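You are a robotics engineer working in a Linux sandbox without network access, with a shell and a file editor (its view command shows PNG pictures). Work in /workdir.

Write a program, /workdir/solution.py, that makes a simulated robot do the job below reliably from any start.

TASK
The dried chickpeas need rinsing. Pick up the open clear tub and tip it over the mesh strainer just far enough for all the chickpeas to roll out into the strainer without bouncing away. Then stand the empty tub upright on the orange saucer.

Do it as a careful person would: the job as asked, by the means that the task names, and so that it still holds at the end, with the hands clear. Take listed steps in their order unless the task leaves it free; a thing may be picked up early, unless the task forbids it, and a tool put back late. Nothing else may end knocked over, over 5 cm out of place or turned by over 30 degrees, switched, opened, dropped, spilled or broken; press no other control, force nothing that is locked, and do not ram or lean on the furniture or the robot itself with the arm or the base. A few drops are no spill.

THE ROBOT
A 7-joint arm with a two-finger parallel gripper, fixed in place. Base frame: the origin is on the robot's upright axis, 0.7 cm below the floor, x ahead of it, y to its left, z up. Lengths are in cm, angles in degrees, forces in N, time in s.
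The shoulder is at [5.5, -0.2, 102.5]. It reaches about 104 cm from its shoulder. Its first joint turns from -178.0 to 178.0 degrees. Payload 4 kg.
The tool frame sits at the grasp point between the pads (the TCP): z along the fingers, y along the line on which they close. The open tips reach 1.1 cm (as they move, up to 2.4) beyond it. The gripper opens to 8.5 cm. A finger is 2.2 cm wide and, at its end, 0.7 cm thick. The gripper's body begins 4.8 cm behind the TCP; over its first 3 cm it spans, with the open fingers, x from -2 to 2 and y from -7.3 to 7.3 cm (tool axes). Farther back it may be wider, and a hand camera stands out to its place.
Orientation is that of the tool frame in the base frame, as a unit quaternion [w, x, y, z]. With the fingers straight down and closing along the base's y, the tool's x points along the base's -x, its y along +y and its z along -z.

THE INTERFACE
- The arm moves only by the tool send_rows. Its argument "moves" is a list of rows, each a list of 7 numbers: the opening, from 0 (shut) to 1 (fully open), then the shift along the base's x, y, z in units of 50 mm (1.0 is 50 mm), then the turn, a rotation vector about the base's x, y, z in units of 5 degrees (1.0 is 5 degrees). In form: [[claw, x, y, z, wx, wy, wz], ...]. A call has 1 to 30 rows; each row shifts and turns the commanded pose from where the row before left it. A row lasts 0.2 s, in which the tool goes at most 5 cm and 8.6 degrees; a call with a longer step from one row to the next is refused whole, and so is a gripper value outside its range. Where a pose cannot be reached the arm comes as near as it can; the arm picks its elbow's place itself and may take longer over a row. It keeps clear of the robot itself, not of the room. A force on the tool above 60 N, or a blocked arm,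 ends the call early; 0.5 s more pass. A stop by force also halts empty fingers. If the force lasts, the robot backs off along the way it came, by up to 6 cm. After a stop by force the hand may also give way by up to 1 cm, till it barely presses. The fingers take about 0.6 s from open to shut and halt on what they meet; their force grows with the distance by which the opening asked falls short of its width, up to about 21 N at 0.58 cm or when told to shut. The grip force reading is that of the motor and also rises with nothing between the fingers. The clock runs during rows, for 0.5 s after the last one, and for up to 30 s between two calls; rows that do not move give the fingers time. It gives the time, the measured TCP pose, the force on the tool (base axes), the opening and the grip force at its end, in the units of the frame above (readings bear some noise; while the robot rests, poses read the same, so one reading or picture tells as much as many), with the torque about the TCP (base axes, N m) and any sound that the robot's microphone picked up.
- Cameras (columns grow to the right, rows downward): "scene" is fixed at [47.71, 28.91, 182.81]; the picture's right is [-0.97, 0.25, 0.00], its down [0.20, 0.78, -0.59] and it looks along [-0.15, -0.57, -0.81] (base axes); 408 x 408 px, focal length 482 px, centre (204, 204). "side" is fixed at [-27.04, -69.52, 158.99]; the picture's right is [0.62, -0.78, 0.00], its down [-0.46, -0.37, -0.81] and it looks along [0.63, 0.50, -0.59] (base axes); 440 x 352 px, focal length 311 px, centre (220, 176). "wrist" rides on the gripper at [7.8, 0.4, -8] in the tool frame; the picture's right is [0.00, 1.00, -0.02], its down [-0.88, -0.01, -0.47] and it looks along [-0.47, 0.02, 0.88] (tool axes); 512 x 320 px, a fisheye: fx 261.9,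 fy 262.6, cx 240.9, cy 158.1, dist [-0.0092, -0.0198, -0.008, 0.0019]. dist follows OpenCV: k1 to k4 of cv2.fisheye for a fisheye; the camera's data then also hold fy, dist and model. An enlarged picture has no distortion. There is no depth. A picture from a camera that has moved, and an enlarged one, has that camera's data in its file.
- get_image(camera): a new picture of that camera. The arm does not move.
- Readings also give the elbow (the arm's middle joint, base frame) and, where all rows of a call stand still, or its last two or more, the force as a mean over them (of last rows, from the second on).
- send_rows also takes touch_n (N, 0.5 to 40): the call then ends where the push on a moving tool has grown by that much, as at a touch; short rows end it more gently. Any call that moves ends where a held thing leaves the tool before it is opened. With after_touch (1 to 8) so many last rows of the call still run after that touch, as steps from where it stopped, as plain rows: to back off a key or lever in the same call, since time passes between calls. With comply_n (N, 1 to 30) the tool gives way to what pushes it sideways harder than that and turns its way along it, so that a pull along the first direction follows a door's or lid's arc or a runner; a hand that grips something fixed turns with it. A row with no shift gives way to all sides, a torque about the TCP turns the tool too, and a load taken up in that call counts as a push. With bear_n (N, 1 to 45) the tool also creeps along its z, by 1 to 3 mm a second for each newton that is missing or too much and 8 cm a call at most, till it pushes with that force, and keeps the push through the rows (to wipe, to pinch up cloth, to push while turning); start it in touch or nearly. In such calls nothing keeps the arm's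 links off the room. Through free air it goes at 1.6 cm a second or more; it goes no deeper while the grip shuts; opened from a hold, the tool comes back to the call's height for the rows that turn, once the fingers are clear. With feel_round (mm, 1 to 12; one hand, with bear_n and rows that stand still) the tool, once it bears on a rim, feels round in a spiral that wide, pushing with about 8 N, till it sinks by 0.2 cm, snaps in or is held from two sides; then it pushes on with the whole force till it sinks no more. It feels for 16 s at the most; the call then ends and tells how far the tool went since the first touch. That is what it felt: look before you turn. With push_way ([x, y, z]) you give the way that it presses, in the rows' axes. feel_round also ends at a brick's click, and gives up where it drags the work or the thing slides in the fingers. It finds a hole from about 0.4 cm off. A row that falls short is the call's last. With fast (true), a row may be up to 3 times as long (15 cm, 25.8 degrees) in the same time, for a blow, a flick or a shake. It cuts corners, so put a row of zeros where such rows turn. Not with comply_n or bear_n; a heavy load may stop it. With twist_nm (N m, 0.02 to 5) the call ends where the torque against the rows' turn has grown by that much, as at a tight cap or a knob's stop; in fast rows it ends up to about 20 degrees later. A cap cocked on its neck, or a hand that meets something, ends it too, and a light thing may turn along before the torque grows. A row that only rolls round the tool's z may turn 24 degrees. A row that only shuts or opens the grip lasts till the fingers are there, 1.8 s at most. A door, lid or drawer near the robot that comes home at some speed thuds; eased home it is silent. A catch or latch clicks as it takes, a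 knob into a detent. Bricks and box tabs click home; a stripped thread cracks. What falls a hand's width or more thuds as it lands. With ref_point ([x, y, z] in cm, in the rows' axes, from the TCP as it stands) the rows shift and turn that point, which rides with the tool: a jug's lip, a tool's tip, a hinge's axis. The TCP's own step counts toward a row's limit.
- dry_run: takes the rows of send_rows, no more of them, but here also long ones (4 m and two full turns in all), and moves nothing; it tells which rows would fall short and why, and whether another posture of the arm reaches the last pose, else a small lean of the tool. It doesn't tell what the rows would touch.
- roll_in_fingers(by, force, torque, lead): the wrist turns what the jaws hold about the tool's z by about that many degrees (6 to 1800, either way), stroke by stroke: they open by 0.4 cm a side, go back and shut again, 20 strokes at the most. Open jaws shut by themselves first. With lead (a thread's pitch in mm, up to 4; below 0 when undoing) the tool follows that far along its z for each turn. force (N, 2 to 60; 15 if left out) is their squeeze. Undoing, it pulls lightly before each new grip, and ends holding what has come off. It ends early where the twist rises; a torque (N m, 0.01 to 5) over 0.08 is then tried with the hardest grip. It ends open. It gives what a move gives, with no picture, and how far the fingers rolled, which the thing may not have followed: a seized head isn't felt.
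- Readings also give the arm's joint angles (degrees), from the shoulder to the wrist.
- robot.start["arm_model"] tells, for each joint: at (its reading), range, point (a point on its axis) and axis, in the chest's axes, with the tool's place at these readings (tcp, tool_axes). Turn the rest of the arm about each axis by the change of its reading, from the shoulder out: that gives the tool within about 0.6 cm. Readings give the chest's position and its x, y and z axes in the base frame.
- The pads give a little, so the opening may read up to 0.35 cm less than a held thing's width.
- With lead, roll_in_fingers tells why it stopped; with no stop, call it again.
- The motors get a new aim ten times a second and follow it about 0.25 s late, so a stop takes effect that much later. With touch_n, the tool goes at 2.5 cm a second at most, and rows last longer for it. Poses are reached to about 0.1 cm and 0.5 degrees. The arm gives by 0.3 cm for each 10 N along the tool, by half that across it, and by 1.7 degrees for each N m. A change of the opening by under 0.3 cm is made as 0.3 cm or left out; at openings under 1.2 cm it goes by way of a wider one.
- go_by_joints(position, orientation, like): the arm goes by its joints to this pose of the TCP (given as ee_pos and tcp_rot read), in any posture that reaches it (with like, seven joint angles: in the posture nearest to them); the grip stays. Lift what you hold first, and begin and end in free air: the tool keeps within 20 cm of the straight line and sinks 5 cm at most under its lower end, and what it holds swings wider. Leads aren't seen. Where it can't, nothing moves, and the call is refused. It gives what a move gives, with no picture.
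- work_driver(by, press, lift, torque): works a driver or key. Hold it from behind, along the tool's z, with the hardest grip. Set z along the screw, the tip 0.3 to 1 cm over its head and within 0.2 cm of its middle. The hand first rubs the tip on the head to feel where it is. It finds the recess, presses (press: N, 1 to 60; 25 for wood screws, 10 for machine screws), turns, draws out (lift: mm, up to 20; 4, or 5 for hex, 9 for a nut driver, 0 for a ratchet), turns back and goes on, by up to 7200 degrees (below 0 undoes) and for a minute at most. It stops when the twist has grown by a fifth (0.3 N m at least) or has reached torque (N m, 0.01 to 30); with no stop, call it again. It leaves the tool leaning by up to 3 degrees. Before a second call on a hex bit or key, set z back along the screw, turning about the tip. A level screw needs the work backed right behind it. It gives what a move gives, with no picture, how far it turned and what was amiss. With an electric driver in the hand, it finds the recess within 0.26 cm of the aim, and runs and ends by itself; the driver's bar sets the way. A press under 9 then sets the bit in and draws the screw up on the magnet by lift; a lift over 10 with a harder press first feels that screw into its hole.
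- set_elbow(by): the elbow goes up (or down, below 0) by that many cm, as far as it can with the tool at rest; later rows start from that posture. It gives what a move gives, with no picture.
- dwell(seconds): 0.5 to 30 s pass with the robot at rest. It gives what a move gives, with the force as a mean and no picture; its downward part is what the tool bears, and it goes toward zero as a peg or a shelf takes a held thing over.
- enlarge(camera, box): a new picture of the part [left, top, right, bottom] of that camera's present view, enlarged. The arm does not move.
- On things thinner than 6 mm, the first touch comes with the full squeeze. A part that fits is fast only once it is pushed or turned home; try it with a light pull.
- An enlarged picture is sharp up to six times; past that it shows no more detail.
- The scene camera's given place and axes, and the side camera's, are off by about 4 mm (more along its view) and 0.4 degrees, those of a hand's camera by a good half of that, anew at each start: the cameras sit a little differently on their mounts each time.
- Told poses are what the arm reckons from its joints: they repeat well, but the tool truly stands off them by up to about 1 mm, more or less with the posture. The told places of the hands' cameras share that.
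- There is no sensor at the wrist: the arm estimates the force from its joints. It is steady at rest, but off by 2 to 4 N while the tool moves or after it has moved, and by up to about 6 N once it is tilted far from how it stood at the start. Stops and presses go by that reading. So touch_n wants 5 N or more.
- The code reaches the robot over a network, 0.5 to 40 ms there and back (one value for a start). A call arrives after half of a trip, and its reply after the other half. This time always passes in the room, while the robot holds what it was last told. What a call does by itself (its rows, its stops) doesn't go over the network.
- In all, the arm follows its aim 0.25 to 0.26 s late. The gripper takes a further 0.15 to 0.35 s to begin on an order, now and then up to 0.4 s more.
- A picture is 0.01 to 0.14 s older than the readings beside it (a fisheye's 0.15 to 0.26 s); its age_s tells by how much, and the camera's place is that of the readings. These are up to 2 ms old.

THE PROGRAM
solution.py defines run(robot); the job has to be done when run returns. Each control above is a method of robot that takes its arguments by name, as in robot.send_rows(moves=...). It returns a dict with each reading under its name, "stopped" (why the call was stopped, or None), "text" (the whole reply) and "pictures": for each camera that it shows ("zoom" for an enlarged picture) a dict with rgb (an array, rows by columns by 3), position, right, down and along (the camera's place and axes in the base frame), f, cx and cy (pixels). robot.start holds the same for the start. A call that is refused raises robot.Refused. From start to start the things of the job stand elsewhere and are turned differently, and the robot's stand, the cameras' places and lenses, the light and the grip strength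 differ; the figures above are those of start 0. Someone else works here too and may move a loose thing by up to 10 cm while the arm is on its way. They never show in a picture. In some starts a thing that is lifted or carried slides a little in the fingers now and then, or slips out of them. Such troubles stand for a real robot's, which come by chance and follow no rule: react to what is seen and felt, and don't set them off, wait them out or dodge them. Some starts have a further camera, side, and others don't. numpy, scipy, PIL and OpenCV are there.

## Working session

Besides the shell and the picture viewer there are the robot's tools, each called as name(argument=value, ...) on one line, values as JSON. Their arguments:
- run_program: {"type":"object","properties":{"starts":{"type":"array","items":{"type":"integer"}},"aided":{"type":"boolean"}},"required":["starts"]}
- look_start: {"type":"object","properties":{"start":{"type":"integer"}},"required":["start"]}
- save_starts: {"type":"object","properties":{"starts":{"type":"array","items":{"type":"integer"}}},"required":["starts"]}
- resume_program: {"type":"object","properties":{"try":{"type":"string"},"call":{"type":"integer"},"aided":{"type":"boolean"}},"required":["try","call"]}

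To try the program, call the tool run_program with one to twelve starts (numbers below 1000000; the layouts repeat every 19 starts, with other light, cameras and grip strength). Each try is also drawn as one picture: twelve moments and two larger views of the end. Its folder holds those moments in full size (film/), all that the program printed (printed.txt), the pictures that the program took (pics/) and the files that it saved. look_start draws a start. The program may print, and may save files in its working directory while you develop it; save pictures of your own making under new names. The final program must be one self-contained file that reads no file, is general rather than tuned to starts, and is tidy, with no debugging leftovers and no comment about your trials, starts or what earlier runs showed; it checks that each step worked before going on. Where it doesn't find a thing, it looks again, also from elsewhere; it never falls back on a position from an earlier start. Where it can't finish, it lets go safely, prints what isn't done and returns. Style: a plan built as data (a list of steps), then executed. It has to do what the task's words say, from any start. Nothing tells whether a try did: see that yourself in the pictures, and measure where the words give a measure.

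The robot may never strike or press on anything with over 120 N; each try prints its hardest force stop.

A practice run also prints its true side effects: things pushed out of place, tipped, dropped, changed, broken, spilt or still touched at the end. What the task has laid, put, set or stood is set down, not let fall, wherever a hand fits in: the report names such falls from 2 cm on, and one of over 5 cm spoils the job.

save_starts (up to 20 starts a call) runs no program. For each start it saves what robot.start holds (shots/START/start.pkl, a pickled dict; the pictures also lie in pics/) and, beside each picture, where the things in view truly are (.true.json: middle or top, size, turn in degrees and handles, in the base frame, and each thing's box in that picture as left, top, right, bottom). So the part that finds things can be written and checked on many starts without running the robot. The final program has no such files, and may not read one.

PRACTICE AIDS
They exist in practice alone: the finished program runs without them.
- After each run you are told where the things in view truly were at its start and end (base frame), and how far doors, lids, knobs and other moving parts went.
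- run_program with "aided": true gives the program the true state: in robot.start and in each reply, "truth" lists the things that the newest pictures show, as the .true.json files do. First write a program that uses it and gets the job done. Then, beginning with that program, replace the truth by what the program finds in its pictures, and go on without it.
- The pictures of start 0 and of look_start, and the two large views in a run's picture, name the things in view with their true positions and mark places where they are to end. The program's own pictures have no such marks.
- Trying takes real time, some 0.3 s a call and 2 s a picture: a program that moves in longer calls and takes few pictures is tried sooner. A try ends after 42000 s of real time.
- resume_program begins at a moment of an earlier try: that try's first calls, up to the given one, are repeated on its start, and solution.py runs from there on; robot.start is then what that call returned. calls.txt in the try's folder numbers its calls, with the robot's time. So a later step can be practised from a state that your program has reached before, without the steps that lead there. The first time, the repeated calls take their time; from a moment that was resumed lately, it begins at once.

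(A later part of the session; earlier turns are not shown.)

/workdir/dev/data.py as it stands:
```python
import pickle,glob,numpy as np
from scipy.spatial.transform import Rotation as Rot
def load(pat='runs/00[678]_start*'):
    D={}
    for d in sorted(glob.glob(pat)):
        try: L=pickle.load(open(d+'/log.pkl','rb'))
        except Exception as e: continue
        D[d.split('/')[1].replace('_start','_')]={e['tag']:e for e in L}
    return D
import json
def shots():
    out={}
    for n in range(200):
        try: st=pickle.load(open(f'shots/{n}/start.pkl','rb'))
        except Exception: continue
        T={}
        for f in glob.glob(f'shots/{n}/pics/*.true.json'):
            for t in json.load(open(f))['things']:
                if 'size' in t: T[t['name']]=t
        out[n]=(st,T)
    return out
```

```bash
cd /workdir && cat dev/build.sh && cat dev/p1_geometry.py dev/p2_vision.py
```

```text
#!/bin/bash
# build.sh [extra files appended for practice]
cd /workdir; cat dev/p[1-4]_*.py > dev/final.py; cat dev/final.py "$@" > solution.py; python3 -c "import solution"
"""Tip the chickpeas from the clear tub into the strainer, then stand the tub on the saucer.

The things are found by fitting their outlines to the pictures. The tub is pinched by one wall and
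poured over the opposite one. PLAN, at the end of the file, lists the steps that run() works through.

Lengths are in cm and angles in degrees. A "place" is the array (x, y, z, yaw, scale) of an upright
thing, with x, y, z at the middle of its foot and the scale relative to the shapes given below.
"""
from collections import namedtuple

import cv2
import numpy as np
from scipy.ndimage import map_coordinates
from scipy.spatial.transform import Rotation

UP = np.array([0.0, 0.0, 1.0])


class Setback(Exception):
    """A step did not work out."""


# ---------------------------------------------------------------- geometry

def heading(azimuth):
    return np.array([np.cos(np.radians(azimuth)), np.sin(np.radians(azimuth)), 0.0])


def azimuth_of(vector):
    return np.degrees(np.arctan2(vector[1], vector[0]))


def wrap(angle):
    return (angle + 180) % 360 - 180


def apart(a, b):
    """The level distance between two points or places."""
    return np.hypot(a[0] - b[0], a[1] - b[1])


def yawed(azimuth):
    return Rotation.from_rotvec(UP * np.radians(azimuth))


def leaning(azimuth, angle):
    """The rotation that leans the upright by the angle toward the azimuth."""
    return Rotation.from_rotvec(heading(azimuth + 90) * np.radians(angle))


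def fingers_down(camera_azimuth):
    return yawed(camera_azimuth) * Rotation.from_rotvec([np.pi, 0, 0])


def grid(*axes):
    return np.stack(np.meshgrid(*axes, indexing="ij"), -1).reshape(-1, len(axes)).astype(float)


def span(reach, step):
    return step * np.arange(-round(reach / step), round(reach / step) + 1)


def loop(half_x, half_y, height, squareness, count=64):
    """Points on a level superellipse."""
    angle = np.linspace(0, 2 * np.pi, count, endpoint=False)
    cos, sin = np.cos(angle), np.sin(angle)
    radius = (abs(cos) ** squareness + abs(sin) ** squareness) ** (-1 / squareness)
    return np.c_[half_x * radius * cos, half_y * radius * sin, np.full(count, height)]


def ring(radius, height):
    return loop(radius, radius, height, 2)


def block(*ranges):
    return grid(*(np.linspace(low, high, int((high - low) / 1.5) + 2) for low, high in ranges))


def stand(shape, places):
    """The points of a shape as it stands at each of the places."""
    turns = Rotation.from_rotvec(np.radians(places[:, 3:4]) * UP).as_matrix() * places[:, 4, None, None]
    points = shape.reshape(-1, 3) @ turns.transpose(0, 2, 1) + places[:, None, :3]
    return points.reshape(-1, *shape.shape)


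class Pose:
    def __init__(self, position, rotation):
        self.position, self.rotation = np.array(position, float), rotation

    def __mul__(self, other):
        return Pose(self.apply(other.position), self.rotation * other.rotation)

    def apply(self, points):
        return np.asarray(points) @ self.rotation.as_matrix().T + self.position

    def inverse(self):
        return Pose(-self.rotation.inv().apply(self.position), self.rotation.inv())

    def shifted(self, by):
        return Pose(self.position + by, self.rotation)

    def backed(self, by):
        """This pose, drawn back along its own z."""
        return Pose(self.apply(-by * UP), self.rotation)


# ---------------------------------------------------------------- shapes

TUB_HEIGHT = 6.15
TUB = np.array([loop(7.2, 5.38, TUB_HEIGHT, 4.9), loop(6.5, 4.85, 0.15, 4.9)])     # rim and floor
TUB_WALLS = [(6.85, 6), (5.13, 5)] * 2      # each wall's distance from the middle where it is pinched, and its lean
STRAINER_HEIGHT = 12.2
STRAINER = np.array([ring(12.95, STRAINER_HEIGHT)] * 2 + [ring(7.35, 0.2)])        # rim, counted twice, and foot
SAUCER_RADIUS, SAUCER_EDGE, SAUCER_SEAT = 6.97, 1.4, 1.75
FINGERTIP = 2.4                             # how far the shut fingers reach beyond the TCP
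HAND = np.vstack([                          # fingers, body, camera and wrist in the tool frame
    block((-1.2, 1.2), (-3, 3), (-3, FINGERTIP)), block((-2, 2), (-5, 5), (-5, -3)),
    block((-2, 2), (-6.8, 6.8), (-10, -5)), block((4, 11), (-2, 2), (-12, -6.5)),
    block((4, 9), (-4.8, 4.8), (-19, -13)), block((-6.5, -4), (-2, 2), (-14, -8.5)),
    *(ring(4.6, z)[::4] for z in range(-34, -7, 2))])


def gap_to_strainer(points, strainer):
    """The least distance from the points to the strainer's wall, from within or without."""
    foot, rim = np.array([[8.0, 0.0], [12.8, STRAINER_HEIGHT]]) * strainer[4]
    offsets = np.c_[apart(points.T, strainer), points[:, 2] - strainer[2]] - foot
    share = np.clip(offsets @ (rim - foot) / np.sum((rim - foot) ** 2), 0, 1)
    return np.linalg.norm(offsets - np.outer(share, rim - foot), axis=1).min() - 0.8


# ---------------------------------------------------------------- seeing

EDGE_WAYS = 12          # directions in which edges are told apart
NO_EVIDENCE = 0.1       # the edge support granted where the picture can't show anything


def oriented_edges(rgb):
    """One map per direction, near 1 on any clear edge that runs that way, be it faint or strong."""
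    channels = np.dstack([rgb.sum(2), rgb[..., 0] - rgb[..., 2]])
    y, x = np.mgrid[-9:10, -9:10]
    responses = []
    for angle in np.arange(EDGE_WAYS) * np.pi / EDGE_WAYS:
        along, across = x * np.cos(angle) + y * np.sin(angle), y * np.cos(angle) - x * np.sin(angle)
        kernel = across * np.exp(-0.5 * ((across / 1.1) ** 2 + (along / 3.5) ** 2))
        responses.append(cv2.filter2D(channels, -1, 2 * kernel / abs(kernel).sum()))
    responses = np.array(responses)
    noise = np.maximum(np.median(abs(responses[:, ::4, ::4]), (0, 1, 2)), np.float32([0.6, 0.15]))
    energy = ((responses / noise) ** 2).sum(3)
    return energy / (cv2.dilate(energy.max(0), np.ones((5, 5))) + 25)


class Picture:
    """A picture together with its camera's geometry."""

    def __init__(self, data):
        self.rgb = np.asarray(data["rgb"], np.float32)
        self.size = np.array(self.rgb.shape[1::-1])
        self.eye = np.array(data["position"], float)
        self.axes = np.array([data["right"], data["down"], data["along"]], float)
        self.focal = np.array([data["f"], data.get("fy", data["f"])])
        self.centre = np.array([data["cx"], data["cy"]]) - 0.5
        self.fisheye = data["dist"] if data.get("model") == "fisheye" else None
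        unclipped = self.rgb[self.rgb.max(2) < 250]
        white = np.median(unclipped[unclipped.sum(1) >= np.percentile(unclipped.sum(1), 40)], 0)
        self.red, self.green, self.blue = cv2.split(self.rgb / np.maximum(white, 1))
        self.warmth = self.red - self.blue
        self.blind = np.ones(self.warmth.shape, bool)
        self.blind[1:-1, 1:-1] = False
        self.sharp_edges, self.wide_edges = None, {}

    def project(self, points):
        local = (points - self.eye) @ self.axes.T
        if self.fisheye is None:
            gain = 1 / np.maximum(local[..., 2], 1e-3)
        else:
            off_axis = np.hypot(local[..., 0], local[..., 1]) + 1e-9
            angle = np.minimum(np.arctan2(off_axis, local[..., 2]), 1.5)
            gain = angle * np.polyval([*self.fisheye[::-1], 1], angle ** 2) / off_axis
        return self.centre + self.focal * local[..., :2] * gain[..., None]

    def rough_ray(self, pixel):
        x, y = (pixel - self.centre) / self.focal
        z = 1 if self.fisheye is None else np.cos(np.hypot(x, y)) / np.sinc(np.hypot(x, y) / np.pi)
        return np.array([x, y, z]) @ self.axes / np.linalg.norm([x, y, z])

    def pixels_per_cm(self, point):
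        return self.focal[0] / np.linalg.norm(point[:3] - self.eye)

    def sample(self, image, points):
        return map_coordinates(image, np.moveaxis(self.project(points), -1, 0)[::-1], order=1)

    def covered_by(self, points, grown):
        """The mask of what the points enclose in the picture, grown (or shrunk) by so many pixels."""
        hull = cv2.convexHull(np.rint(self.project(points.reshape(-1, 3))).astype(np.int32))
        mask = cv2.fillConvexPoly(np.zeros(self.warmth.shape, np.uint8), hull, 1)
        return (cv2.dilate if grown > 0 else cv2.erode)(mask, np.ones((2 * abs(grown) + 1,) * 2)) > 0

    def disregard(self, points):
        """Leave out the edges within the outline of a thing that is in the way."""
        self.blind |= self.covered_by(points, 8)
        self.wide_edges.clear()

    def edges(self, slack):
        if self.sharp_edges is None:
            self.sharp_edges = oriented_edges(self.rgb)
        if slack not in self.wide_edges:
            disc = cv2.getStructuringElement(cv2.MORPH_ELLIPSE, (2 * slack + 1,) * 2)
            wide = np.array([cv2.GaussianBlur(cv2.dilate(edges * ~self.blind, disc), (0, 0), 0.6 * slack)
                             for edges in self.sharp_edges])
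            wide -= 0.5 * np.roll(wide, EDGE_WAYS // 2, 0)      # clutter has edges that run crosswise too
            wide[:, self.blind] = NO_EVIDENCE
            self.wide_edges[slack] = wide
        return self.wide_edges[slack]

    def support(self, outlines, slack):
        """How well each outline (a set of closed loops) follows edges, give or take slack pixels."""
        pixels = self.project(outlines)
        tangent = np.roll(pixels, -1, -2) - np.roll(pixels, 1, -2)
        way = np.rint(np.arctan2(tangent[..., 1], tangent[..., 0]) * EDGE_WAYS / np.pi).astype(int) % EDGE_WAYS
        pixels = np.clip(np.rint(pixels), 0, self.size - 1).astype(int)
        return self.edges(int(np.clip(round(slack), 1, 10)))[way, pixels[..., 1], pixels[..., 0]].mean((-2, -1))


def maximise(score, start, spread, rounds=10, count=160):
    """Climb from the start by the cross-entropy method; entries without spread stay as they are."""
    random = np.random.default_rng(0)
    best = mean = np.array(start, float)
    covariance = np.diag(np.square(spread))
    for _ in range(rounds):
        samples = np.vstack([best, mean, random.multivariate_normal(mean, covariance, count)])
        scores = score(samples)
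        elite = samples[np.argsort(-scores)[:count // 8]]
        covariance = 0.3 * covariance + 0.7 * (elite - mean).T @ (elite - mean) / len(elite)
        best, mean = elite[0], elite.mean(0)
    return best, scores.max()


def best_of(results):
    return max(results, key=lambda result: result[1], default=(None, 0))


def search(score, candidates, spread, slacks, keep=4):
    """Refine the best few candidates with less and less slack; gives the winner and its score."""
    spread = np.array(spread, float)
    scores = np.concatenate([score(candidates[i:i + 1000], slacks[0]) for i in range(0, len(candidates), 1000)])
    results = []
    for _ in range(min(keep, len(candidates))):
        best = candidates[scores.argmax()]
        scores[(abs(candidates - best) <= 3 * spread).all(1)] = -np.inf
        for slack in slacks:
            best, value = maximise(lambda samples: score(samples, slack), best, spread * slack / slacks[0])
        results.append((best, value))
    return best_of(results)


def outline_score(pictures, shape, near):
    def score(places, slack):
        outlines = stand(shape, places)
        return np.mean([picture.support(outlines, slack * picture.pixels_per_cm(near)) for picture in pictures], 0)
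    return score


def saucer_score(picture):
    """Rates places by how much warmer the colour is just inside the saucer's edge than just outside."""
    def score(places, slack):
        rings = np.array([ring(SAUCER_RADIUS + offset, SAUCER_EDGE) for offset in (-slack, slack)])
        warmth = picture.sample(picture.warmth, stand(rings, places))
        step = warmth[:, 0] - warmth[:, 1]
        return (step / (abs(step) + 0.15)).mean(1)
    return score


def find_saucer(picture):
    """The saucer anywhere in the picture, its distance judged by its size."""
    orange = (picture.warmth > 0.38) & (picture.red - picture.green > 0.15 * picture.warmth)
    orange = cv2.morphologyEx(orange.astype(np.uint8), cv2.MORPH_CLOSE, np.ones((5, 5)))
    _, _, stats, middles = cv2.connectedComponentsWithStats(orange)
    results = []
    for blob in 1 + np.argsort(-stats[1:, cv2.CC_STAT_AREA])[:5]:
        sight = picture.rough_ray(middles[blob]) * 2 * SAUCER_RADIUS * picture.focal[0] / stats[blob, 2:4].max()
        if apart(picture.eye + sight, (0, 0)) < 120:
            places = np.array([[*(picture.eye + stretch * sight + [x, y, -SAUCER_EDGE]), 0, 1]
                               for stretch, x, y in grid(1 + span(0.3, 0.05), span(3, 1), span(3, 1))])
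            results.append(search(saucer_score(picture), places, [1, 1, 1.5, 0, 0], (0.8, 0.3), keep=1))
    return best_of(results)


def find_saucer_near(picture, near, reach):
    places = near + grid(span(reach, 1), span(reach, 1), 0, 0, 0)
    return search(saucer_score(picture), places, [0.7, 0.7, 0, 0, 0], (0.8, 0.3), keep=2)


def find_strainer(pictures, near, reach, height_doubt):
    places = near + grid(span(reach, 1), span(reach, 1), span(height_doubt, 1.5), 0, 0)
    return search(outline_score(pictures, STRAINER, near), places, [0.7, 0.7, height_doubt / 2, 0, 0], (0.8, 0.4))


def find_tub(pictures, near, reach, height_doubt):
    places = near + grid(span(reach, 0.8), span(reach, 0.8), span(height_doubt, 1.5), np.arange(-90, 90, 7.5), 0)
    return search(outline_score(pictures, TUB, near), places, [0.5, 0.5, 0.7, 4, 0], (0.6, 0.3, 0.12))


def gauge_tub(pictures, near):
    """The tub's place and true size, from pictures taken at different spots."""
    outline = outline_score(pictures, TUB, near)
    places = np.array([at_height(near, pictures[0].eye, near[2] + rise) for rise in span(2.4, 0.4)])
    return search(lambda places, slack: outline(places, slack) - 10 * (places[:, 4] - 1) ** 2,
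                  places, [0.2, 0.2, 0.3, 1, 0.01], (0.3, 0.12), keep=2)


def at_height(place, eye, height):
    """The place at that height which looks the same from the eye."""
    stretch = (height - eye[2]) / (place[2] - eye[2])
    return np.array([*(eye + stretch * (place[:3] - eye)), place[3], stretch * place[4]])


def speckled_spots(picture, near, reach, count):
    """The places level with near that look most like a patch of chickpeas, with their scores."""
    spots = near + grid(span(reach, 1), span(reach, 1), 0, 0, 0)
    speckle = abs(cv2.cornerMinEigenVal(picture.green, 7) * cv2.cornerMinEigenVal(picture.warmth, 7)) ** 0.25
    scores = (np.median(picture.sample(speckle, spots[:, None, :3] + grid(span(2, 1), span(2, 1), 0.7)), 1)
              - picture.sample(speckle, spots[:, None, :3] + ring(9, 0)).mean(1))
    results = []
    for _ in range(count):
        top, close = scores.max(), apart(spots.T, spots[scores.argmax()]) < 9
        if top > 0.015:
            results.append((spots[close & (scores > top / 2)].mean(0), top))
        scores[close] = 0
    return results


def find_filled_tub(picture, near, reach):
    results = []
    for spot, speckle in speckled_spots(picture, near, reach, 3):
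        place, score = find_tub([picture], spot, 4, 1.5)
        results.append((place, score - 4 * max(0, 0.05 - speckle)))
    return best_of(results)


def find_slide(picture, hand, outline):
    """How the held tub has moved from the outline that it had in the tool frame, and the fit's score."""
    pivot = 1.5 * UP

    def score(moves, slack):
        turns = Rotation.from_rotvec(np.radians(moves[:, 3:])).as_matrix()
        points = (outline.reshape(-1, 3) + moves[:, None, :3] - pivot) @ turns.transpose(0, 2, 1) + pivot
        support = picture.support(hand.apply(points).reshape(-1, *outline.shape),
                                  slack * picture.pixels_per_cm(hand.apply(pivot)))
        return support - 0.01 * ((moves / [1.5, 0.4, 10, 4, 6, 3]) ** 2).sum(1)

    moves = grid(span(2.5, 0.5), 0, np.arange(-0.9, 5, 0.3), span(6, 6), span(16, 4), 0)
    move, value = search(score, moves, [0.25, 0.15, 0.25, 1.5, 2, 1.5], (0.3, 0.15, 0.08))
    turn = Rotation.from_rotvec(np.radians(move[3:]))
    return Pose(turn.apply(move[:3] - pivot) + pivot, turn), value


def shows_chickpeas(picture, opening):
    """Whether any chickpea is in plain sight through an opening, given as a loop."""
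    brown = ((picture.warmth > np.maximum(0.3 * picture.red, 0.13))
             & (picture.red - picture.green > 0.05 * picture.warmth) & picture.covered_by(opening, -3))
    return cv2.erode(brown.astype(np.uint8), np.ones((4, 4))).sum() > 3
```

```bash
cd /workdir && cat dev/p3_arm.py dev/p4_job.py
```

```text
# ---------------------------------------------------------------- the robot

class Arm:
    """Checked moves and pictures on top of the robot's controls."""

    def __init__(self, robot):
        self.robot, start = robot, robot.start
        self.opening = 1.0
        self.note(start)
        model = start["arm_model"]
        chest = Pose(start["chest position"], Rotation.from_matrix(np.transpose(start["chest axes"])))
        self.model_angles, self.limits = np.array(model["at"]), np.transpose(model["range"])
        self.model_points, self.model_axes = chest.apply(model["point"]), chest.rotation.apply(model["axis"])
        self.model_tool = Pose(chest.apply(model["tcp"]), self.pose.rotation)
        self.foot = self.model_points[0] * [1, 1, 0]
        self.wrist_eye = self.pose.inverse().apply(start["pictures"]["wrist"]["position"])
        self.fixed_cameras = [camera for camera in start["pictures"] if camera != "wrist"]

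    def note(self, reply):
        w, x, y, z = reply["tcp_rot"]
        self.pose = Pose(reply["ee_pos"], Rotation.from_quat([x, y, z, w]))
        self.grip_width = reply["grip_width"]
        return reply.get("stopped")

    def bearing(self, point):
        return azimuth_of(point[:3] - self.foot)

    def radius(self, point):
        return apart(point, self.foot)

    def point_at(self, bearing, radius, height):
        return self.foot + radius * heading(bearing) + height * UP

    def drawn_in(self, point, radius, height):
        """The point, at another height and no farther than radius from the robot."""
        return self.point_at(self.bearing(point), min(self.radius(point), radius), height)

    def posture(self, pose):
        """Joint angles for the pose with the elbow up and the arm in one plane, and how far they miss it."""
        bearing = self.bearing(pose.position)
        angles = np.array([bearing, 25, 0, 85, 0, 60, wrap(azimuth_of(pose.rotation.apply([1, 0, 0])) - bearing)])
        for _ in range(40):
            chain, points, axes = Pose(np.zeros(3), Rotation.identity()), [], []
            for point, axis, turn in zip(self.model_points, self.model_axes, np.radians(angles - self.model_angles)):
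                points.append(chain.apply(point))
                axes.append(chain.rotation.apply(axis))
                rotation = Rotation.from_rotvec(axis * turn)
                chain = chain * Pose(point - rotation.apply(point), rotation)
            tool = chain * self.model_tool
            error = np.r_[pose.position - tool.position, 30 * (pose.rotation * tool.rotation.inv()).as_rotvec()]
            if np.linalg.norm(error) < 0.05:
                break
            jacobian = np.c_[np.cross(axes, tool.position - points), 30 * np.array(axes)].T * [1, 1, 0, 1, 1, 1, 1]
            step = np.degrees(np.linalg.solve(jacobian.T @ jacobian + 4 * np.eye(7), jacobian.T @ error))
            angles = np.clip(angles + step * 15 / max(15, abs(step).max()), *self.limits)
        return angles, np.linalg.norm(error)

    def confirm(self, pose, stopped):
        if stopped:
            raise Setback(f"a move was stopped ({stopped})")
        if (np.linalg.norm(self.pose.position - pose.position) > 1
                or (self.pose.rotation * pose.rotation.inv()).magnitude() > np.radians(4)):
            raise Setback("the arm fell short of a pose")

    def swing(self, pose):
        """Go through free air by the joints."""
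        x, y, z, w = pose.rotation.as_quat().tolist()
        reply = self.robot.go_by_joints(position=pose.position.tolist(), orientation=[w, x, y, z],
                                        like=self.posture(pose)[0].tolist())
        self.confirm(pose, self.note(reply))

    def follow(self, path, speed, turn_speed, **options):
        """Send the rows for straight lines through the poses; gives why they were stopped, if so."""
        rows = []
        for start, end in zip([self.pose, *path], path):
            shift = end.position - start.position
            turn = np.degrees((end.rotation * start.rotation.inv()).as_rotvec())
            count = 1 + int(max(np.linalg.norm(shift) / speed, np.linalg.norm(turn) / turn_speed) / 0.2)
            rows += [[self.opening, *(np.r_[shift, turn] / (5 * count)).tolist()]] * count
        for first in range(0, len(rows), 30):
            stopped = self.note(self.robot.send_rows(moves=rows[first:first + 30], **options))
            if stopped:
                return stopped
        return None

    def glide(self, path, speed=10, turn_speed=20):
        self.confirm(path[-1], self.follow(path, speed, turn_speed))

    def creep(self, pose, force):
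        """Go slowly toward the pose until something is touched; gives the distance that is left."""
        self.follow([pose], 2, 10, touch_n=force)
        return np.linalg.norm(self.pose.position - pose.position)

    def grip(self, opening):
        self.opening = opening
        self.note(self.robot.send_rows(moves=[[opening, 0, 0, 0, 0, 0, 0]] * 5))

    def wait(self, seconds):
        self.note(self.robot.dwell(seconds=seconds))

    def look(self, camera):
        self.wait(0.5)
        return Picture(self.robot.get_image(camera=camera)["pictures"][camera])

    def look_closer(self, camera, picture, point, radius):
        """Enlarge what lies within the radius of the point; picture is the camera's present view."""
        half = min(radius * picture.pixels_per_cm(point), 0.4 * picture.size.min())
        middle = np.clip(picture.project(point), half, picture.size - half)
        box = [int(edge) for edge in (*(middle - half), *(middle + half))]
        return Picture(self.robot.enlarge(camera=camera, box=box)["pictures"]["zoom"])

    def look_from(self, eye, lean):
        """A picture from the wrist camera at that spot, with the fingers leaning away from the robot."""
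        rotation = leaning(self.bearing(eye), -lean) * fingers_down(self.bearing(eye))
        self.swing(Pose(eye - rotation.apply(self.wrist_eye), rotation))
        return self.look("wrist")


# ---------------------------------------------------------------- the job

MOVE_REACH = 13         # how far around its last place a thing is looked for
PINCH_DEPTH = 2.1       # of the TCP under the tub's rim
NARROW = 0.35           # the opening with which the fingers straddle the tub's wall
FIRM_HOLD = 2.6         # the least length of finger on the wall with which the pouring is begun
CARRY_RADIUS = 48       # the tub is drawn in this near to the robot before it is swung round
CARRY_MARGIN = 5.5      # between the carried tub and the strainer's rim
HOVER_TILT, BRIMMING_TILT, FULL_TILT, TILT_STEP = 35, 80, 119, 3

Pinch = namedtuple("Pinch", "hand tub side")    # poses of the hand and the tub, and the camera's side (1 or -1)


class Job:
    """What is known of the things, and the steps that act on them.

    A held tub's pose has its origin at the middle of the foot and its x axis toward the pinched wall.
    """

    def __init__(self, robot):
        self.arm = Arm(robot)
        self.tub = self.strainer = self.saucer = None   # places
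        self.overview = None                            # the tub, enlarged, as the survey saw it
        self.pinch = None
        self.outline = None                             # the tub's loops in its own frame
        self.hold = None                                # the tub's pose in the tool frame
        self.tilt = 0
        self.poured = False

    # ------------------------------------------------------------ finding

    def survey(self):
        arm = self.arm
        bearing, height = arm.bearing(arm.pose.position), arm.pose.apply(arm.wrist_eye)[2]
        scene, saucer = self.saucer_from_afar()
        if self.tub is not None:
            bearing, height = arm.bearing(self.tub), self.saucer[2] + 45
        elif saucer is not None:
            spots = [spot for spot, _ in speckled_spots(scene, saucer, 45, 3) if arm.radius(spot) < 80]
            bearing, height = arm.bearing([*spots, saucer][0]), saucer[2] + 45
        for turn in (0, 15, -15, 40, -40, 80, -80):
            missing = self.find_things(arm.look_from(arm.point_at(bearing + turn, 39, height), 44), saucer)
            if not missing:
                return
            _, saucer = self.saucer_from_afar()
        raise Setback(f"the {missing} was not found")

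    def saucer_from_afar(self):
        for camera in self.arm.fixed_cameras:
            picture = self.arm.look(camera)
            saucer, score = find_saucer(picture)
            if score > 0.5:
                return picture, saucer
        return None, None

    def find_things(self, picture, saucer_from_afar):
        """Note the places of all three things, or name the one that the picture doesn't show."""
        saucer, score = find_saucer(picture)
        if score < 0.5:
            saucer = saucer_from_afar
        if saucer is None and self.saucer is not None:
            saucer = self.saucer_under_tub(picture)
        if saucer is None:
            return "saucer"
        if self.poured:
            tub, score = find_tub([picture], np.r_[self.tub[:2], saucer[2], self.tub[3:]], 20, 1.5)
        else:
            tub, score = find_filled_tub(picture, saucer, 55)
        if score < 0.42:
            return "tub"
        strainer, score = find_strainer([picture, self.arm.look("scene")], np.r_[tub[:2], saucer[2], 0, 1], 60, 1.5)
        strainer, score = find_strainer([picture], strainer, 3, 1.5)
        if score < 0.45:
            return "strainer"
        self.tub, self.strainer, self.saucer = tub, strainer, saucer
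        self.overview = None if self.poured else self.arm.look_closer("wrist", picture, tub[:3] + 3 * UP, 12)
        return None

    def saucer_under_tub(self, picture):
        """The saucer near its last place, where the tub may veil it; None if it isn't seen."""
        saucer, score = find_saucer_near(picture, self.saucer, MOVE_REACH)
        return saucer if score > 0.24 else None

    def measure_tub(self):
        """Look into the tub from above; with the overview, this also tells its size and the counter's height."""
        arm = self.arm
        eye = arm.point_at(arm.bearing(self.tub), min(arm.radius(self.tub) - 3, 60), self.tub[2] + 33)
        picture = arm.look_from(eye, 34)
        if self.poured:
            tub, _ = find_tub([picture], self.tub, MOVE_REACH, 0)
        else:
            tub, _ = find_filled_tub(picture, self.tub, MOVE_REACH)
        if tub is None:
            raise Setback("the tub is no longer where it was")
        close_up = arm.look_closer("wrist", picture, tub[:3] + 3 * UP, 12)
        tub, score = find_tub([close_up], tub, 3, 1.5)
        if score < 0.58:
            raise Setback("no upright tub is to be seen from above")
        if self.overview is not None:
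            gauged, joint_score = gauge_tub([close_up, self.overview], tub)
            if joint_score > 0.8 * score:
                tub = gauged
            self.strainer = at_height(self.strainer, self.overview.eye, tub[2])
            self.saucer = at_height(self.saucer, self.overview.eye, tub[2])
        self.tub, self.overview = tub, None
        return close_up

    # ------------------------------------------------------------ picking up

    def awkwardness(self, hand, side, place):
        """Rates a hand pose over a place: near the strainer, far out, stretched or much turned is bad."""
        arm, points = self.arm, hand.apply(HAND)
        angles, miss = arm.posture(hand)
        free_radius = max(arm.radius(place), arm.radius(self.strainer)) + 4
        return (5 * max(0, 3 - gap_to_strainer(points, self.strainer))
                + 1.5 * max(0, arm.radius(points.T).max() - free_radius)
                + 10 * miss + 0.5 * max(0, 40 - angles[3]) + max(0, abs(angles[6]) - 160)
                + abs(angles[6] - 90 * side) / 60)

    def choose_pinch(self):
        *foot, yaw, scale = self.tub
        options = []
        for wall, (distance, lean) in enumerate(TUB_WALLS):
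            tub = Pose(foot, yawed(yaw + 90 * wall))
            for side in (1, -1):
                hand = tub * Pose([distance * scale, 0, TUB_HEIGHT * scale - PINCH_DEPTH],
                                  leaning(0, lean) * fingers_down(90 * side))
                wide_lip = wall % 2     # the narrow end pours from deeper in the strainer
                options.append((self.awkwardness(hand, side, self.tub) + 2 * wide_lip, Pinch(hand, tub, side)))
        return min(options, key=lambda option: option[0])[1]

    def reach_over_wall(self):
        arm, pinch = self.arm, self.choose_pinch()
        arm.swing(Pose(arm.drawn_in(pinch.hand.position, 54, self.rim_height() + 8), pinch.hand.rotation))
        arm.glide([pinch.hand.backed(8)])
        tub, score = find_tub([arm.look("wrist")], self.tub, 3, 0)
        if score < 0.45 or apart(tub, self.tub) > 1.5 or abs(tub[3] - self.tub[3]) > 8:
            raise Setback("the tub is no longer where it was")
        tub[2] = (tub[2] + self.tub[2]) / 2
        correction = Pose(tub[:3], yawed(tub[3])) * Pose(self.tub[:3], yawed(self.tub[3])).inverse()
        self.tub, self.pinch = tub, Pinch(correction * pinch.hand, correction * pinch.tub, pinch.side)
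        self.outline = self.pinch.tub.inverse().apply(stand(TUB, tub[None])[0])

    def pinch_wall(self):
        arm, hand = self.arm, self.pinch.hand
        arm.grip(NARROW)
        arm.glide([hand.backed(6)])
        if arm.creep(hand, 8) > 1:
            raise Setback("the fingers met something on the way down")
        arm.grip(0)
        if not self.wall_in_fingers():
            raise Setback("the fingers did not close on the tub's wall")
        self.hold = hand.inverse() * self.pinch.tub

    def wall_in_fingers(self):
        return self.arm.opening == 0 and 0.08 < self.arm.grip_width < 0.8

    def check_hold(self):
        """See how the tub now sits in the fingers; gives the wrist picture."""
        picture = self.arm.look("wrist")
        if not self.wall_in_fingers():
            raise Setback("the tub has slipped out of the fingers")
        first_hold = self.pinch.hand.inverse() * self.pinch.tub
        slide, score = find_slide(picture, self.arm.pose, first_hold.apply(self.outline))
        if score > 0.36:
            self.hold = slide * first_hold
        return picture

    def finger_on_wall(self):
        rim = self.outline[0]
        return FINGERTIP - self.hold.apply(rim[rim[:, 0].argmax()])[2]

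    def held_tub(self):
        return self.arm.pose * self.hold

    def hand_for(self, tub):
        return tub * self.hold.inverse()

    def rim_height(self):
        return self.strainer[2] + STRAINER_HEIGHT * self.strainer[4]

    def way_up(self, tub):
        """Tub poses from just above a standing one to the carrying height, skirting the strainer."""
        low = tub.position + 4.5 * UP
        high = self.arm.drawn_in(low, CARRY_RADIUS, self.rim_height() + CARRY_MARGIN)
        way = [low, low + (high - low) * [0.6, 0.6, 0.9], high]
        for point in way[:2]:
            point += heading(azimuth_of(point - self.strainer[:3])) * max(0, 23 - apart(point, self.strainer))
        return [Pose(point, tub.rotation) for point in way]

    def lift(self):
        low, *onward = self.way_up(self.pinch.tub)
        self.arm.glide([self.arm.pose.shifted(2.5 * UP), self.hand_for(low)], speed=4)
        self.check_hold()
        self.arm.glide([self.hand_for(tub) for tub in onward])
        self.check_hold()

    # ------------------------------------------------------------ pouring

    def pouring_pose(self, tilt):
        """The hand pose that tips the tub toward the robot, its lip low in the middle of the strainer."""
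        arm, points = self.arm, self.outline.reshape(-1, 3)
        # When the hand comes level, it veers aside to keep the wrist away from the shoulder.
        veer = np.interp(arm.radius(self.strainer), [46, 54, 58], [38, 26, 20])
        azimuth = arm.bearing(self.strainer) - veer * np.interp(tilt, [BRIMMING_TILT, 89, 95], [0, 0.85, 1])
        rotation, outward = leaning(azimuth, -tilt) * yawed(azimuth), heading(azimuth)
        turned = rotation.apply(points)
        along, lip = turned @ outward, turned[points[:, 0].argmin()]
        centred = -(along.max() + along.min()) / 2 - np.interp(tilt, [45, 65], [2, 0])
        shift = max(centred, min(2 - lip @ outward, 7 - along.max()))
        aside = -self.pinch.side * np.interp(tilt, [HOVER_TILT, 90], [2, 0])     # makes room for the camera
        position = self.strainer[:3] + shift * outward + aside * heading(azimuth + 90)
        position[2] = self.rim_height() + np.interp(tilt, [HOVER_TILT, 60], [CARRY_MARGIN - turned[:, 2].min(), -4 - lip[2]])
        hand = self.hand_for(Pose(position, rotation))
        body = np.vstack([HAND, self.hold.apply(points), self.hold.apply(points) + 1.5 * UP])   # it may slide
        while gap_to_strainer(hand.apply(body), self.strainer) < 1.5:
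            hand = hand.shifted(0.1 * UP)
        return hand

    def carry_to_strainer(self):
        for _ in range(3):
            self.arm.swing(self.pouring_pose(HOVER_TILT))
            self.tilt = HOVER_TILT
            picture = self.check_hold()
            if self.finger_on_wall() < FIRM_HOLD:
                raise Setback("the tub has slid too far in the fingers")
            if self.strainer_in_place(picture):
                return
        raise Setback("the strainer does not stay in its place")

    def strainer_in_place(self, picture):
        """Whether the strainer stands where it was; if it has been moved, note where to."""
        picture.disregard(self.held_tub().apply(self.outline))
        pictures = [picture] + [self.arm.look(camera) for camera in self.arm.fixed_cameras]
        here, score_here = find_strainer(pictures, self.strainer, 0, 0)
        best, score = find_strainer(pictures, self.strainer, MOVE_REACH, 0)
        if max(score, score_here) < 0.3:
            raise Setback("the strainer is not to be seen")
        if score < score_here + 0.03:
            best = here
        if apart(best, self.strainer) < 1.5:
            return True
        self.strainer = best
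        return False

    def tip_to(self, tilt, turn_speed):
        tilts = np.linspace(self.tilt, tilt, 2 + int(abs(tilt - self.tilt) / 5))[1:]
        try:
            self.arm.glide([self.pouring_pose(angle) for angle in tilts], 6, turn_speed)
        finally:
            self.tilt = np.degrees(np.arccos(self.held_tub().rotation.apply(UP)[2]))

    def chickpeas_left(self, picture):
        return shows_chickpeas(picture, self.held_tub().apply(self.outline[0]))

    def pour(self):
        """Tip a little at a time until the tub is seen to be empty, and look again once it is tipped back."""
        least = 95
        for _ in range(3):
            self.tip_to(BRIMMING_TILT, 15)
            self.check_hold()
            self.tip_to(92, 12)
            for tilt in range(95, FULL_TILT + 1, TILT_STEP):
                self.tip_to(tilt, 2.5)
                self.arm.wait(1)
                if tilt >= least and not self.chickpeas_left(self.arm.look("wrist")):
                    break
            self.tip_to(min(tilt + TILT_STEP, FULL_TILT), 2.5)      # for any that the fingers hide
            self.arm.wait(1.5)
            self.tip_to(BRIMMING_TILT, 15)
            self.tip_to(HOVER_TILT, 20)
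            if not self.chickpeas_left(self.check_hold()):
                self.poured = True
                return
            least = tilt + 2 * TILT_STEP
        raise Setback("some chickpeas stay in the tub")

    # ------------------------------------------------------------ setting down

    def seat(self, rotation):
        return Pose(self.saucer[:3] + SAUCER_SEAT * self.saucer[4] * UP, rotation)

    def carry_to(self, tub):
        """Swing the tub round at the carrying height and bring it down to just above a standing pose."""
        low, middle, high = self.way_up(tub)
        self.arm.swing(self.hand_for(high))
        self.tilt = 0
        self.check_hold()
        self.arm.glide([self.hand_for(middle), self.hand_for(low)])

    def carry_to_saucer(self):
        seats = [self.seat(yawed(azimuth)) for azimuth in range(0, 360, 15)]
        seat = min(seats, key=lambda seat: self.awkwardness(self.hand_for(seat), self.pinch.side, self.saucer))
        self.carry_to(seat)
        for _ in range(4):
            saucer = self.saucer_under_tub(self.check_hold())
            if saucer is None:
                picture, saucer = self.saucer_from_afar()
                if saucer is None:
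                    raise Setback("the saucer is not to be seen")
                saucer = at_height(saucer, picture.eye, self.saucer[2])
            self.saucer = saucer
            if apart(self.held_tub().position, saucer) < 1.5:
                return
            self.arm.glide([self.hand_for(self.seat(seat.rotation).shifted(4.5 * UP))], speed=6)
        raise Setback("the tub could not be brought over the saucer")

    def lower_onto(self, tub):
        for _ in range(3):
            self.arm.glide([self.hand_for(tub.shifted(2.5 * UP))], speed=4)
            if self.arm.creep(self.hand_for(tub.shifted(-0.4 * UP)), 6) < 1.2:
                return
            self.check_hold()
        raise Setback("the tub meets something before it is down")

    def set_on_saucer(self):
        self.lower_onto(self.seat(yawed(azimuth_of(self.held_tub().rotation.apply([1, 0, 0])))))

    def let_go(self):
        """Open the fingers and draw them out, up to where the hand is clear of the things."""
        arm = self.arm
        if self.hold is not None:
            self.tub[:2], self.tub[2] = self.held_tub().position[:2], self.saucer[2] + SAUCER_SEAT / 2
        self.hold, self.tilt = None, 0
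        if arm.opening < NARROW:
            arm.grip(NARROW)
        if self.strainer is not None and arm.pose.position[2] < self.rim_height() + 7:
            out = arm.pose.backed(6)
            arm.glide([out], speed=5)
            arm.glide([Pose(arm.drawn_in(out.position, 54, self.rim_height() + 8), out.rotation)])
        arm.grip(1)

    def check_tub_on_saucer(self):
        saucer = self.saucer_under_tub(self.measure_tub())
        if saucer is None or apart(saucer, self.tub) > 2:
            raise Setback("the tub does not stand on the middle of the saucer")

    def check_strainer(self):
        """Look into the strainer from the robot's side, which also leaves the hand well clear."""
        arm = self.arm
        picture = arm.look_from(arm.point_at(arm.bearing(self.strainer) - 10, 39, self.strainer[2] + 45), 44)
        strainer, _ = find_strainer([picture], self.strainer, MOVE_REACH, 0)
        close_up = arm.look_closer("wrist", picture, strainer[:3], 10)
        if not shows_chickpeas(close_up, stand(STRAINER[-1], strainer[None])):
            print("Not confirmed: no chickpeas are to be seen in the strainer.")

    # ------------------------------------------------------------ after a setback

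    def put_back(self):
        """Stand the held tub where it was picked up."""
        if self.tilt > HOVER_TILT + 5:
            self.tip_to(HOVER_TILT, 15)
        tub, home = self.held_tub(), self.pinch.tub
        if np.linalg.norm(tub.position - home.position) > 8:
            if tub.position[2] < self.rim_height() + 2:
                self.arm.glide([self.hand_for(self.way_up(tub)[-1])])
            self.carry_to(home)
        self.check_hold()
        self.lower_onto(home)

    def put_down_here(self):
        self.arm.creep(self.arm.pose.shifted((self.saucer[2] - self.held_tub().position[2]) * UP), 8)

    def free_the_hand(self, troubles):
        for action in (self.put_back, self.put_back, self.put_down_here, self.let_go):
            if action == self.let_go or (self.hold is not None and self.wall_in_fingers()):
                try:
                    action()
                    if action != self.let_go:
                        self.let_go()
                except troubles as trouble:
                    print(f"While freeing the hand: {trouble}.")


# ---------------------------------------------------------------- the plan

Step = namedtuple("Step", "aim action only_when_filled")

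PLAN = [
    Step("find the tub, the strainer and the saucer", Job.survey, False),
    Step("measure the tub", Job.measure_tub, False),
    Step("bring the fingers over the tub's wall", Job.reach_over_wall, False),
    Step("pinch the wall", Job.pinch_wall, False),
    Step("lift the tub", Job.lift, False),
    Step("carry the tub over the strainer", Job.carry_to_strainer, True),
    Step("pour the chickpeas into the strainer", Job.pour, True),
    Step("carry the tub over the saucer", Job.carry_to_saucer, False),
    Step("stand the tub on the saucer", Job.set_on_saucer, False),
    Step("let go of the tub", Job.let_go, False),
    Step("see that the tub stands on the saucer", Job.check_tub_on_saucer, False),
    Step("see that the chickpeas lie in the strainer", Job.check_strainer, False),
]
ATTEMPTS = 6


def run(robot):
    """Work through the plan; after a setback, free the hand and go through what is left from the top."""
    job, troubles = Job(robot), (Setback, robot.Refused)
    for _ in range(ATTEMPTS):
        steps = [step for step in PLAN if not (step.only_when_filled and job.poured)]
        try:
            while steps:
                steps[0].action(job)
                steps.pop(0)
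            print("Done: the tub is emptied and stands on the saucer.")
            return
        except troubles as trouble:
            print(f"Could not {steps[0].aim}: {trouble}.")
            job.free_the_hand(troubles)
    print("Not done: " + "; ".join(step.aim for step in steps) + ".")
```

```bash
cd /workdir && cat dev/p9_log.py dev/offline.py dev/showlog.py; ls runs
```

```text
# ================= practice logging (not part of the final program)
import pickle as _pk, time as _time
np.set_printoptions(precision=2, suppress=True, linewidth=220)
_L = dict(step='', T={}, t=0, pics=[], job=None)
def pr(*a): print('%6.1f' % _L['t'], *a, file=open('log.txt', 'a'))
def _base(n):
    t = _L['T'].get(n)
    return np.zeros(3) if t is None else np.array(t['centre']) - UP * {'food tub': 3.1, 'saucer': .85, 'mesh strainer': 6.1}[n]
class _Spy:
    def __init__(s, r): s._r = r; s.start = r.start; s.Refused = r.Refused
    def __getattr__(s, name):
        def call(**kw):
            r = getattr(s._r, name)(**kw)
            _L['t'] = r.get('t', _L['t'])
            for t in r.get('truth') or []:
                if t['name'] in ('food tub', 'saucer', 'mesh strainer'):
                    o = _L['T'].get(t['name'])
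                    if o and apart(o['centre'], t['centre']) > .35 and (t['name'] != 'food tub' or _L['job'].pinch is None): pr('MOVED', t['name'], o['centre'], t['centre']); print('MOVED', _L['step'], t['name'], o['centre'], t['centre'])
                    _L['T'][t['name']] = t
            if name in ('send_rows', 'go_by_joints'):
                pr('   ', name[:4], r['ee_pos'], [round(j) for j in r['joint angles']], r['contact_force'], r['grip_width'], r['stopped'] or '', r.get('sound') or '', 'SHORT' if 'out of reach' in r['text'] else '')
            for c, p in (r.get('pictures') or {}).items():
                a = _L['job'].arm
                _L['pics'].append(dict(tag='%02d_%s_%s' % (len(_L['pics']), _L['step'], c), pic=p, p=a.pose.position, q=a.pose.rotation.as_quat(), T=dict(_L['T'])))
            return r
        return call
def _wrap(name, thing):
    f = globals()[name]
    def g(*a, **k):
        t0 = _time.process_time(); x, s = f(*a, **k); tr = _L['T'].get(thing)
        pr('  ', name, None if x is None else np.r_[x[:3] - _base(thing), (x[3] - (tr['yaw'] if tr and thing == 'food tub' else 0) + 90) % 180 - 90, x[4]], 'score %.2f' % s, '%.1fs' % (_time.process_time() - t0))
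        return x, s
    globals()[name] = g
for _n, _t in (('find_saucer', 'saucer'), ('find_saucer_near', 'saucer'), ('find_strainer', 'mesh strainer'), ('find_tub', 'food tub'), ('find_filled_tub', 'food tub'), ('gauge_tub', 'food tub')): _wrap(_n, _t)
_fs = find_slide
def find_slide(pic, hand, outline):
    x, s = _fs(pic, hand, outline); j = _L['job']; first = j.pinch.hand.inverse() * j.pinch.tub; t = _L['T'].get('food tub')
    err = (x * first).apply(3.1 * UP) - hand.inverse().apply(t['centre']) if t else ''
    pr('   find_slide', x.position, np.degrees(x.rotation.as_rotvec()), 'score %.2f' % s, 'err', err, 'tilt', t and t['tilt']); return x, s
_sc = shows_chickpeas
def shows_chickpeas(p, o):
    r = _sc(p, o); pr('   peas', r, 'tilt %.0f' % _L['job'].tilt); return r
_init = Job.__init__
def _i(s, r): _L['job'] = s; _init(s, r)
Job.__init__ = _i
def _step(st):
    def a(job): _L['step'] = st.action.__name__; pr('STEP', _L['step']); return getattr(Job, _L['step'])(job)
    return st._replace(action=a)
PLAN = [_step(s) for s in PLAN]
_run = run
def run(robot):
    try: _run(_Spy(robot))
    finally:
        if _L['T']: _pk.dump(_L['pics'], open('log.pkl', 'wb'))
import sys,time,types; sys.path.insert(0,'dev')
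from data import shots; from final import *
np.set_printoptions(precision=1,suppress=True,linewidth=220)
def pl(t,y=0): return np.r_[t['centre'][:2],t['foot_top_z'][0],t['yaw']*y,1.]
def fk(a,q):
    ch=Pose(np.zeros(3),Rotation.identity())
    for p,ax,t in zip(a.model_points,a.model_axes,np.radians(q-a.model_angles)):
        R=Rotation.from_rotvec(ax*t); ch=ch*Pose(p-R.apply(p),R)
    return ch*a.model_tool
for n,(st,T) in list(shots().items())[:19]:
    j=Job(types.SimpleNamespace(start=st)); a=j.arm
    j.tub,j.strainer,j.saucer=pl(T['food tub'],1),pl(T['mesh strainer']),pl(T['saucer']); t0=time.time()
    p=j.pinch=j.choose_pinch(); j.outline=p.tub.inverse().apply(stand(TUB,j.tub[None])[0]); j.hold=p.hand.inverse()*p.tub
    out=lambda tub:wrap(azimuth_of(tub.rotation.apply([1,0,0]))-a.bearing(tub.position))
    seat=min([j.seat(yawed(z)) for z in range(0,360,15)],key=lambda s:j.awkwardness(j.hand_for(s),p.side,j.saucer))
    body=np.vstack([HAND,j.hold.apply(j.outline.reshape(-1,3))])
    def sweep(poses):
        P=np.vstack([h.apply(body) for h in poses]); d=P-j.strainer[:3]
        return np.array([gap_to_strainer(P,j.strainer),max((d@heading(z)).max() for z in (39,55)),apart(P[P[:,2]<122].T,j.strainer[:3]+19*heading(-60)).min(),a.radius(P.T).max()])
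    def sw(A,B):
        (q0,e0),(q1,e1)=a.posture(A),a.posture(B); assert max(e0,e1)<.1,(n,q0,q1); return sweep([fk(a,q0+(q1-q0)*k) for k in np.linspace(0,1,15)])
    H=j.pouring_pose(35); lip=lambda t:(j.pouring_pose(t)*j.hold).apply(j.outline[0][j.outline[0][:,0].argmin()])-j.strainer[:3]
    print(n,'side',p.side,'long' if j.outline[0][:,0].max()<6 else 'short','out %d cost %.1f'%(out(p.tub),j.awkwardness(p.hand,p.side,j.tub)),'| seat %d %.1f'%(out(seat),j.awkwardness(j.hand_for(seat),p.side,j.saucer)),
      'gap/wall/bottle/r',sw(j.hand_for(j.way_up(p.tub)[-1]),H),sweep([j.pouring_pose(t) for t in range(35,120,5)]),sw(H,j.hand_for(j.way_up(seat)[-1])),'lip',lip(100),'j4',min(round(a.posture(j.hand_for(w))[0][3]) for w in j.way_up(p.tub)+j.way_up(seat)))
import sys,cv2,numpy as np,pickle,re
cols=int(sys.argv[1]); W=int(sys.argv[2]); pat=sys.argv[3]; ims=[]
for d in sys.argv[4:]:
    for e in pickle.load(open(d+'/log.pkl','rb')):
        if not re.fullmatch(pat,e['tag']): continue
        im=e['pic']['rgb'][:,:,::-1].copy(); s=W/im.shape[1]; im=cv2.resize(im,None,fx=s,fy=s,interpolation=cv2.INTER_CUBIC if s>1 else cv2.INTER_AREA)
        cv2.putText(im,d.split('start')[-1]+' '+e['tag'],(3,14),0,0.5,(0,0,255),1); ims.append(im[:,:W])
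rows=[]
for i in range(0,len(ims),cols):
    r=ims[i:i+cols]; H=max(x.shape[0] for x in r)
    row=np.zeros((H,W*cols,3),np.uint8)
    for j,x in enumerate(r): row[:x.shape[0],j*W:j*W+x.shape[1]]=x
    rows.append(row)
cv2.imwrite('dev/m.png',np.vstack(rows))
002_start0
003_start5
005_start0
005_start5
006_start0
006_start5
007_start0
007_start1
007_start3
007_start7
008_start10
008_start11
008_start12
008_start13
008_start14
008_start15
008_start16
008_start2
008_start4
008_start6
008_start8
008_start9
009_start0
```

```bash
cd /workdir && dev/build.sh dev/p9_log.py && wc -l solution.py
```

```text
947 solution.py
```

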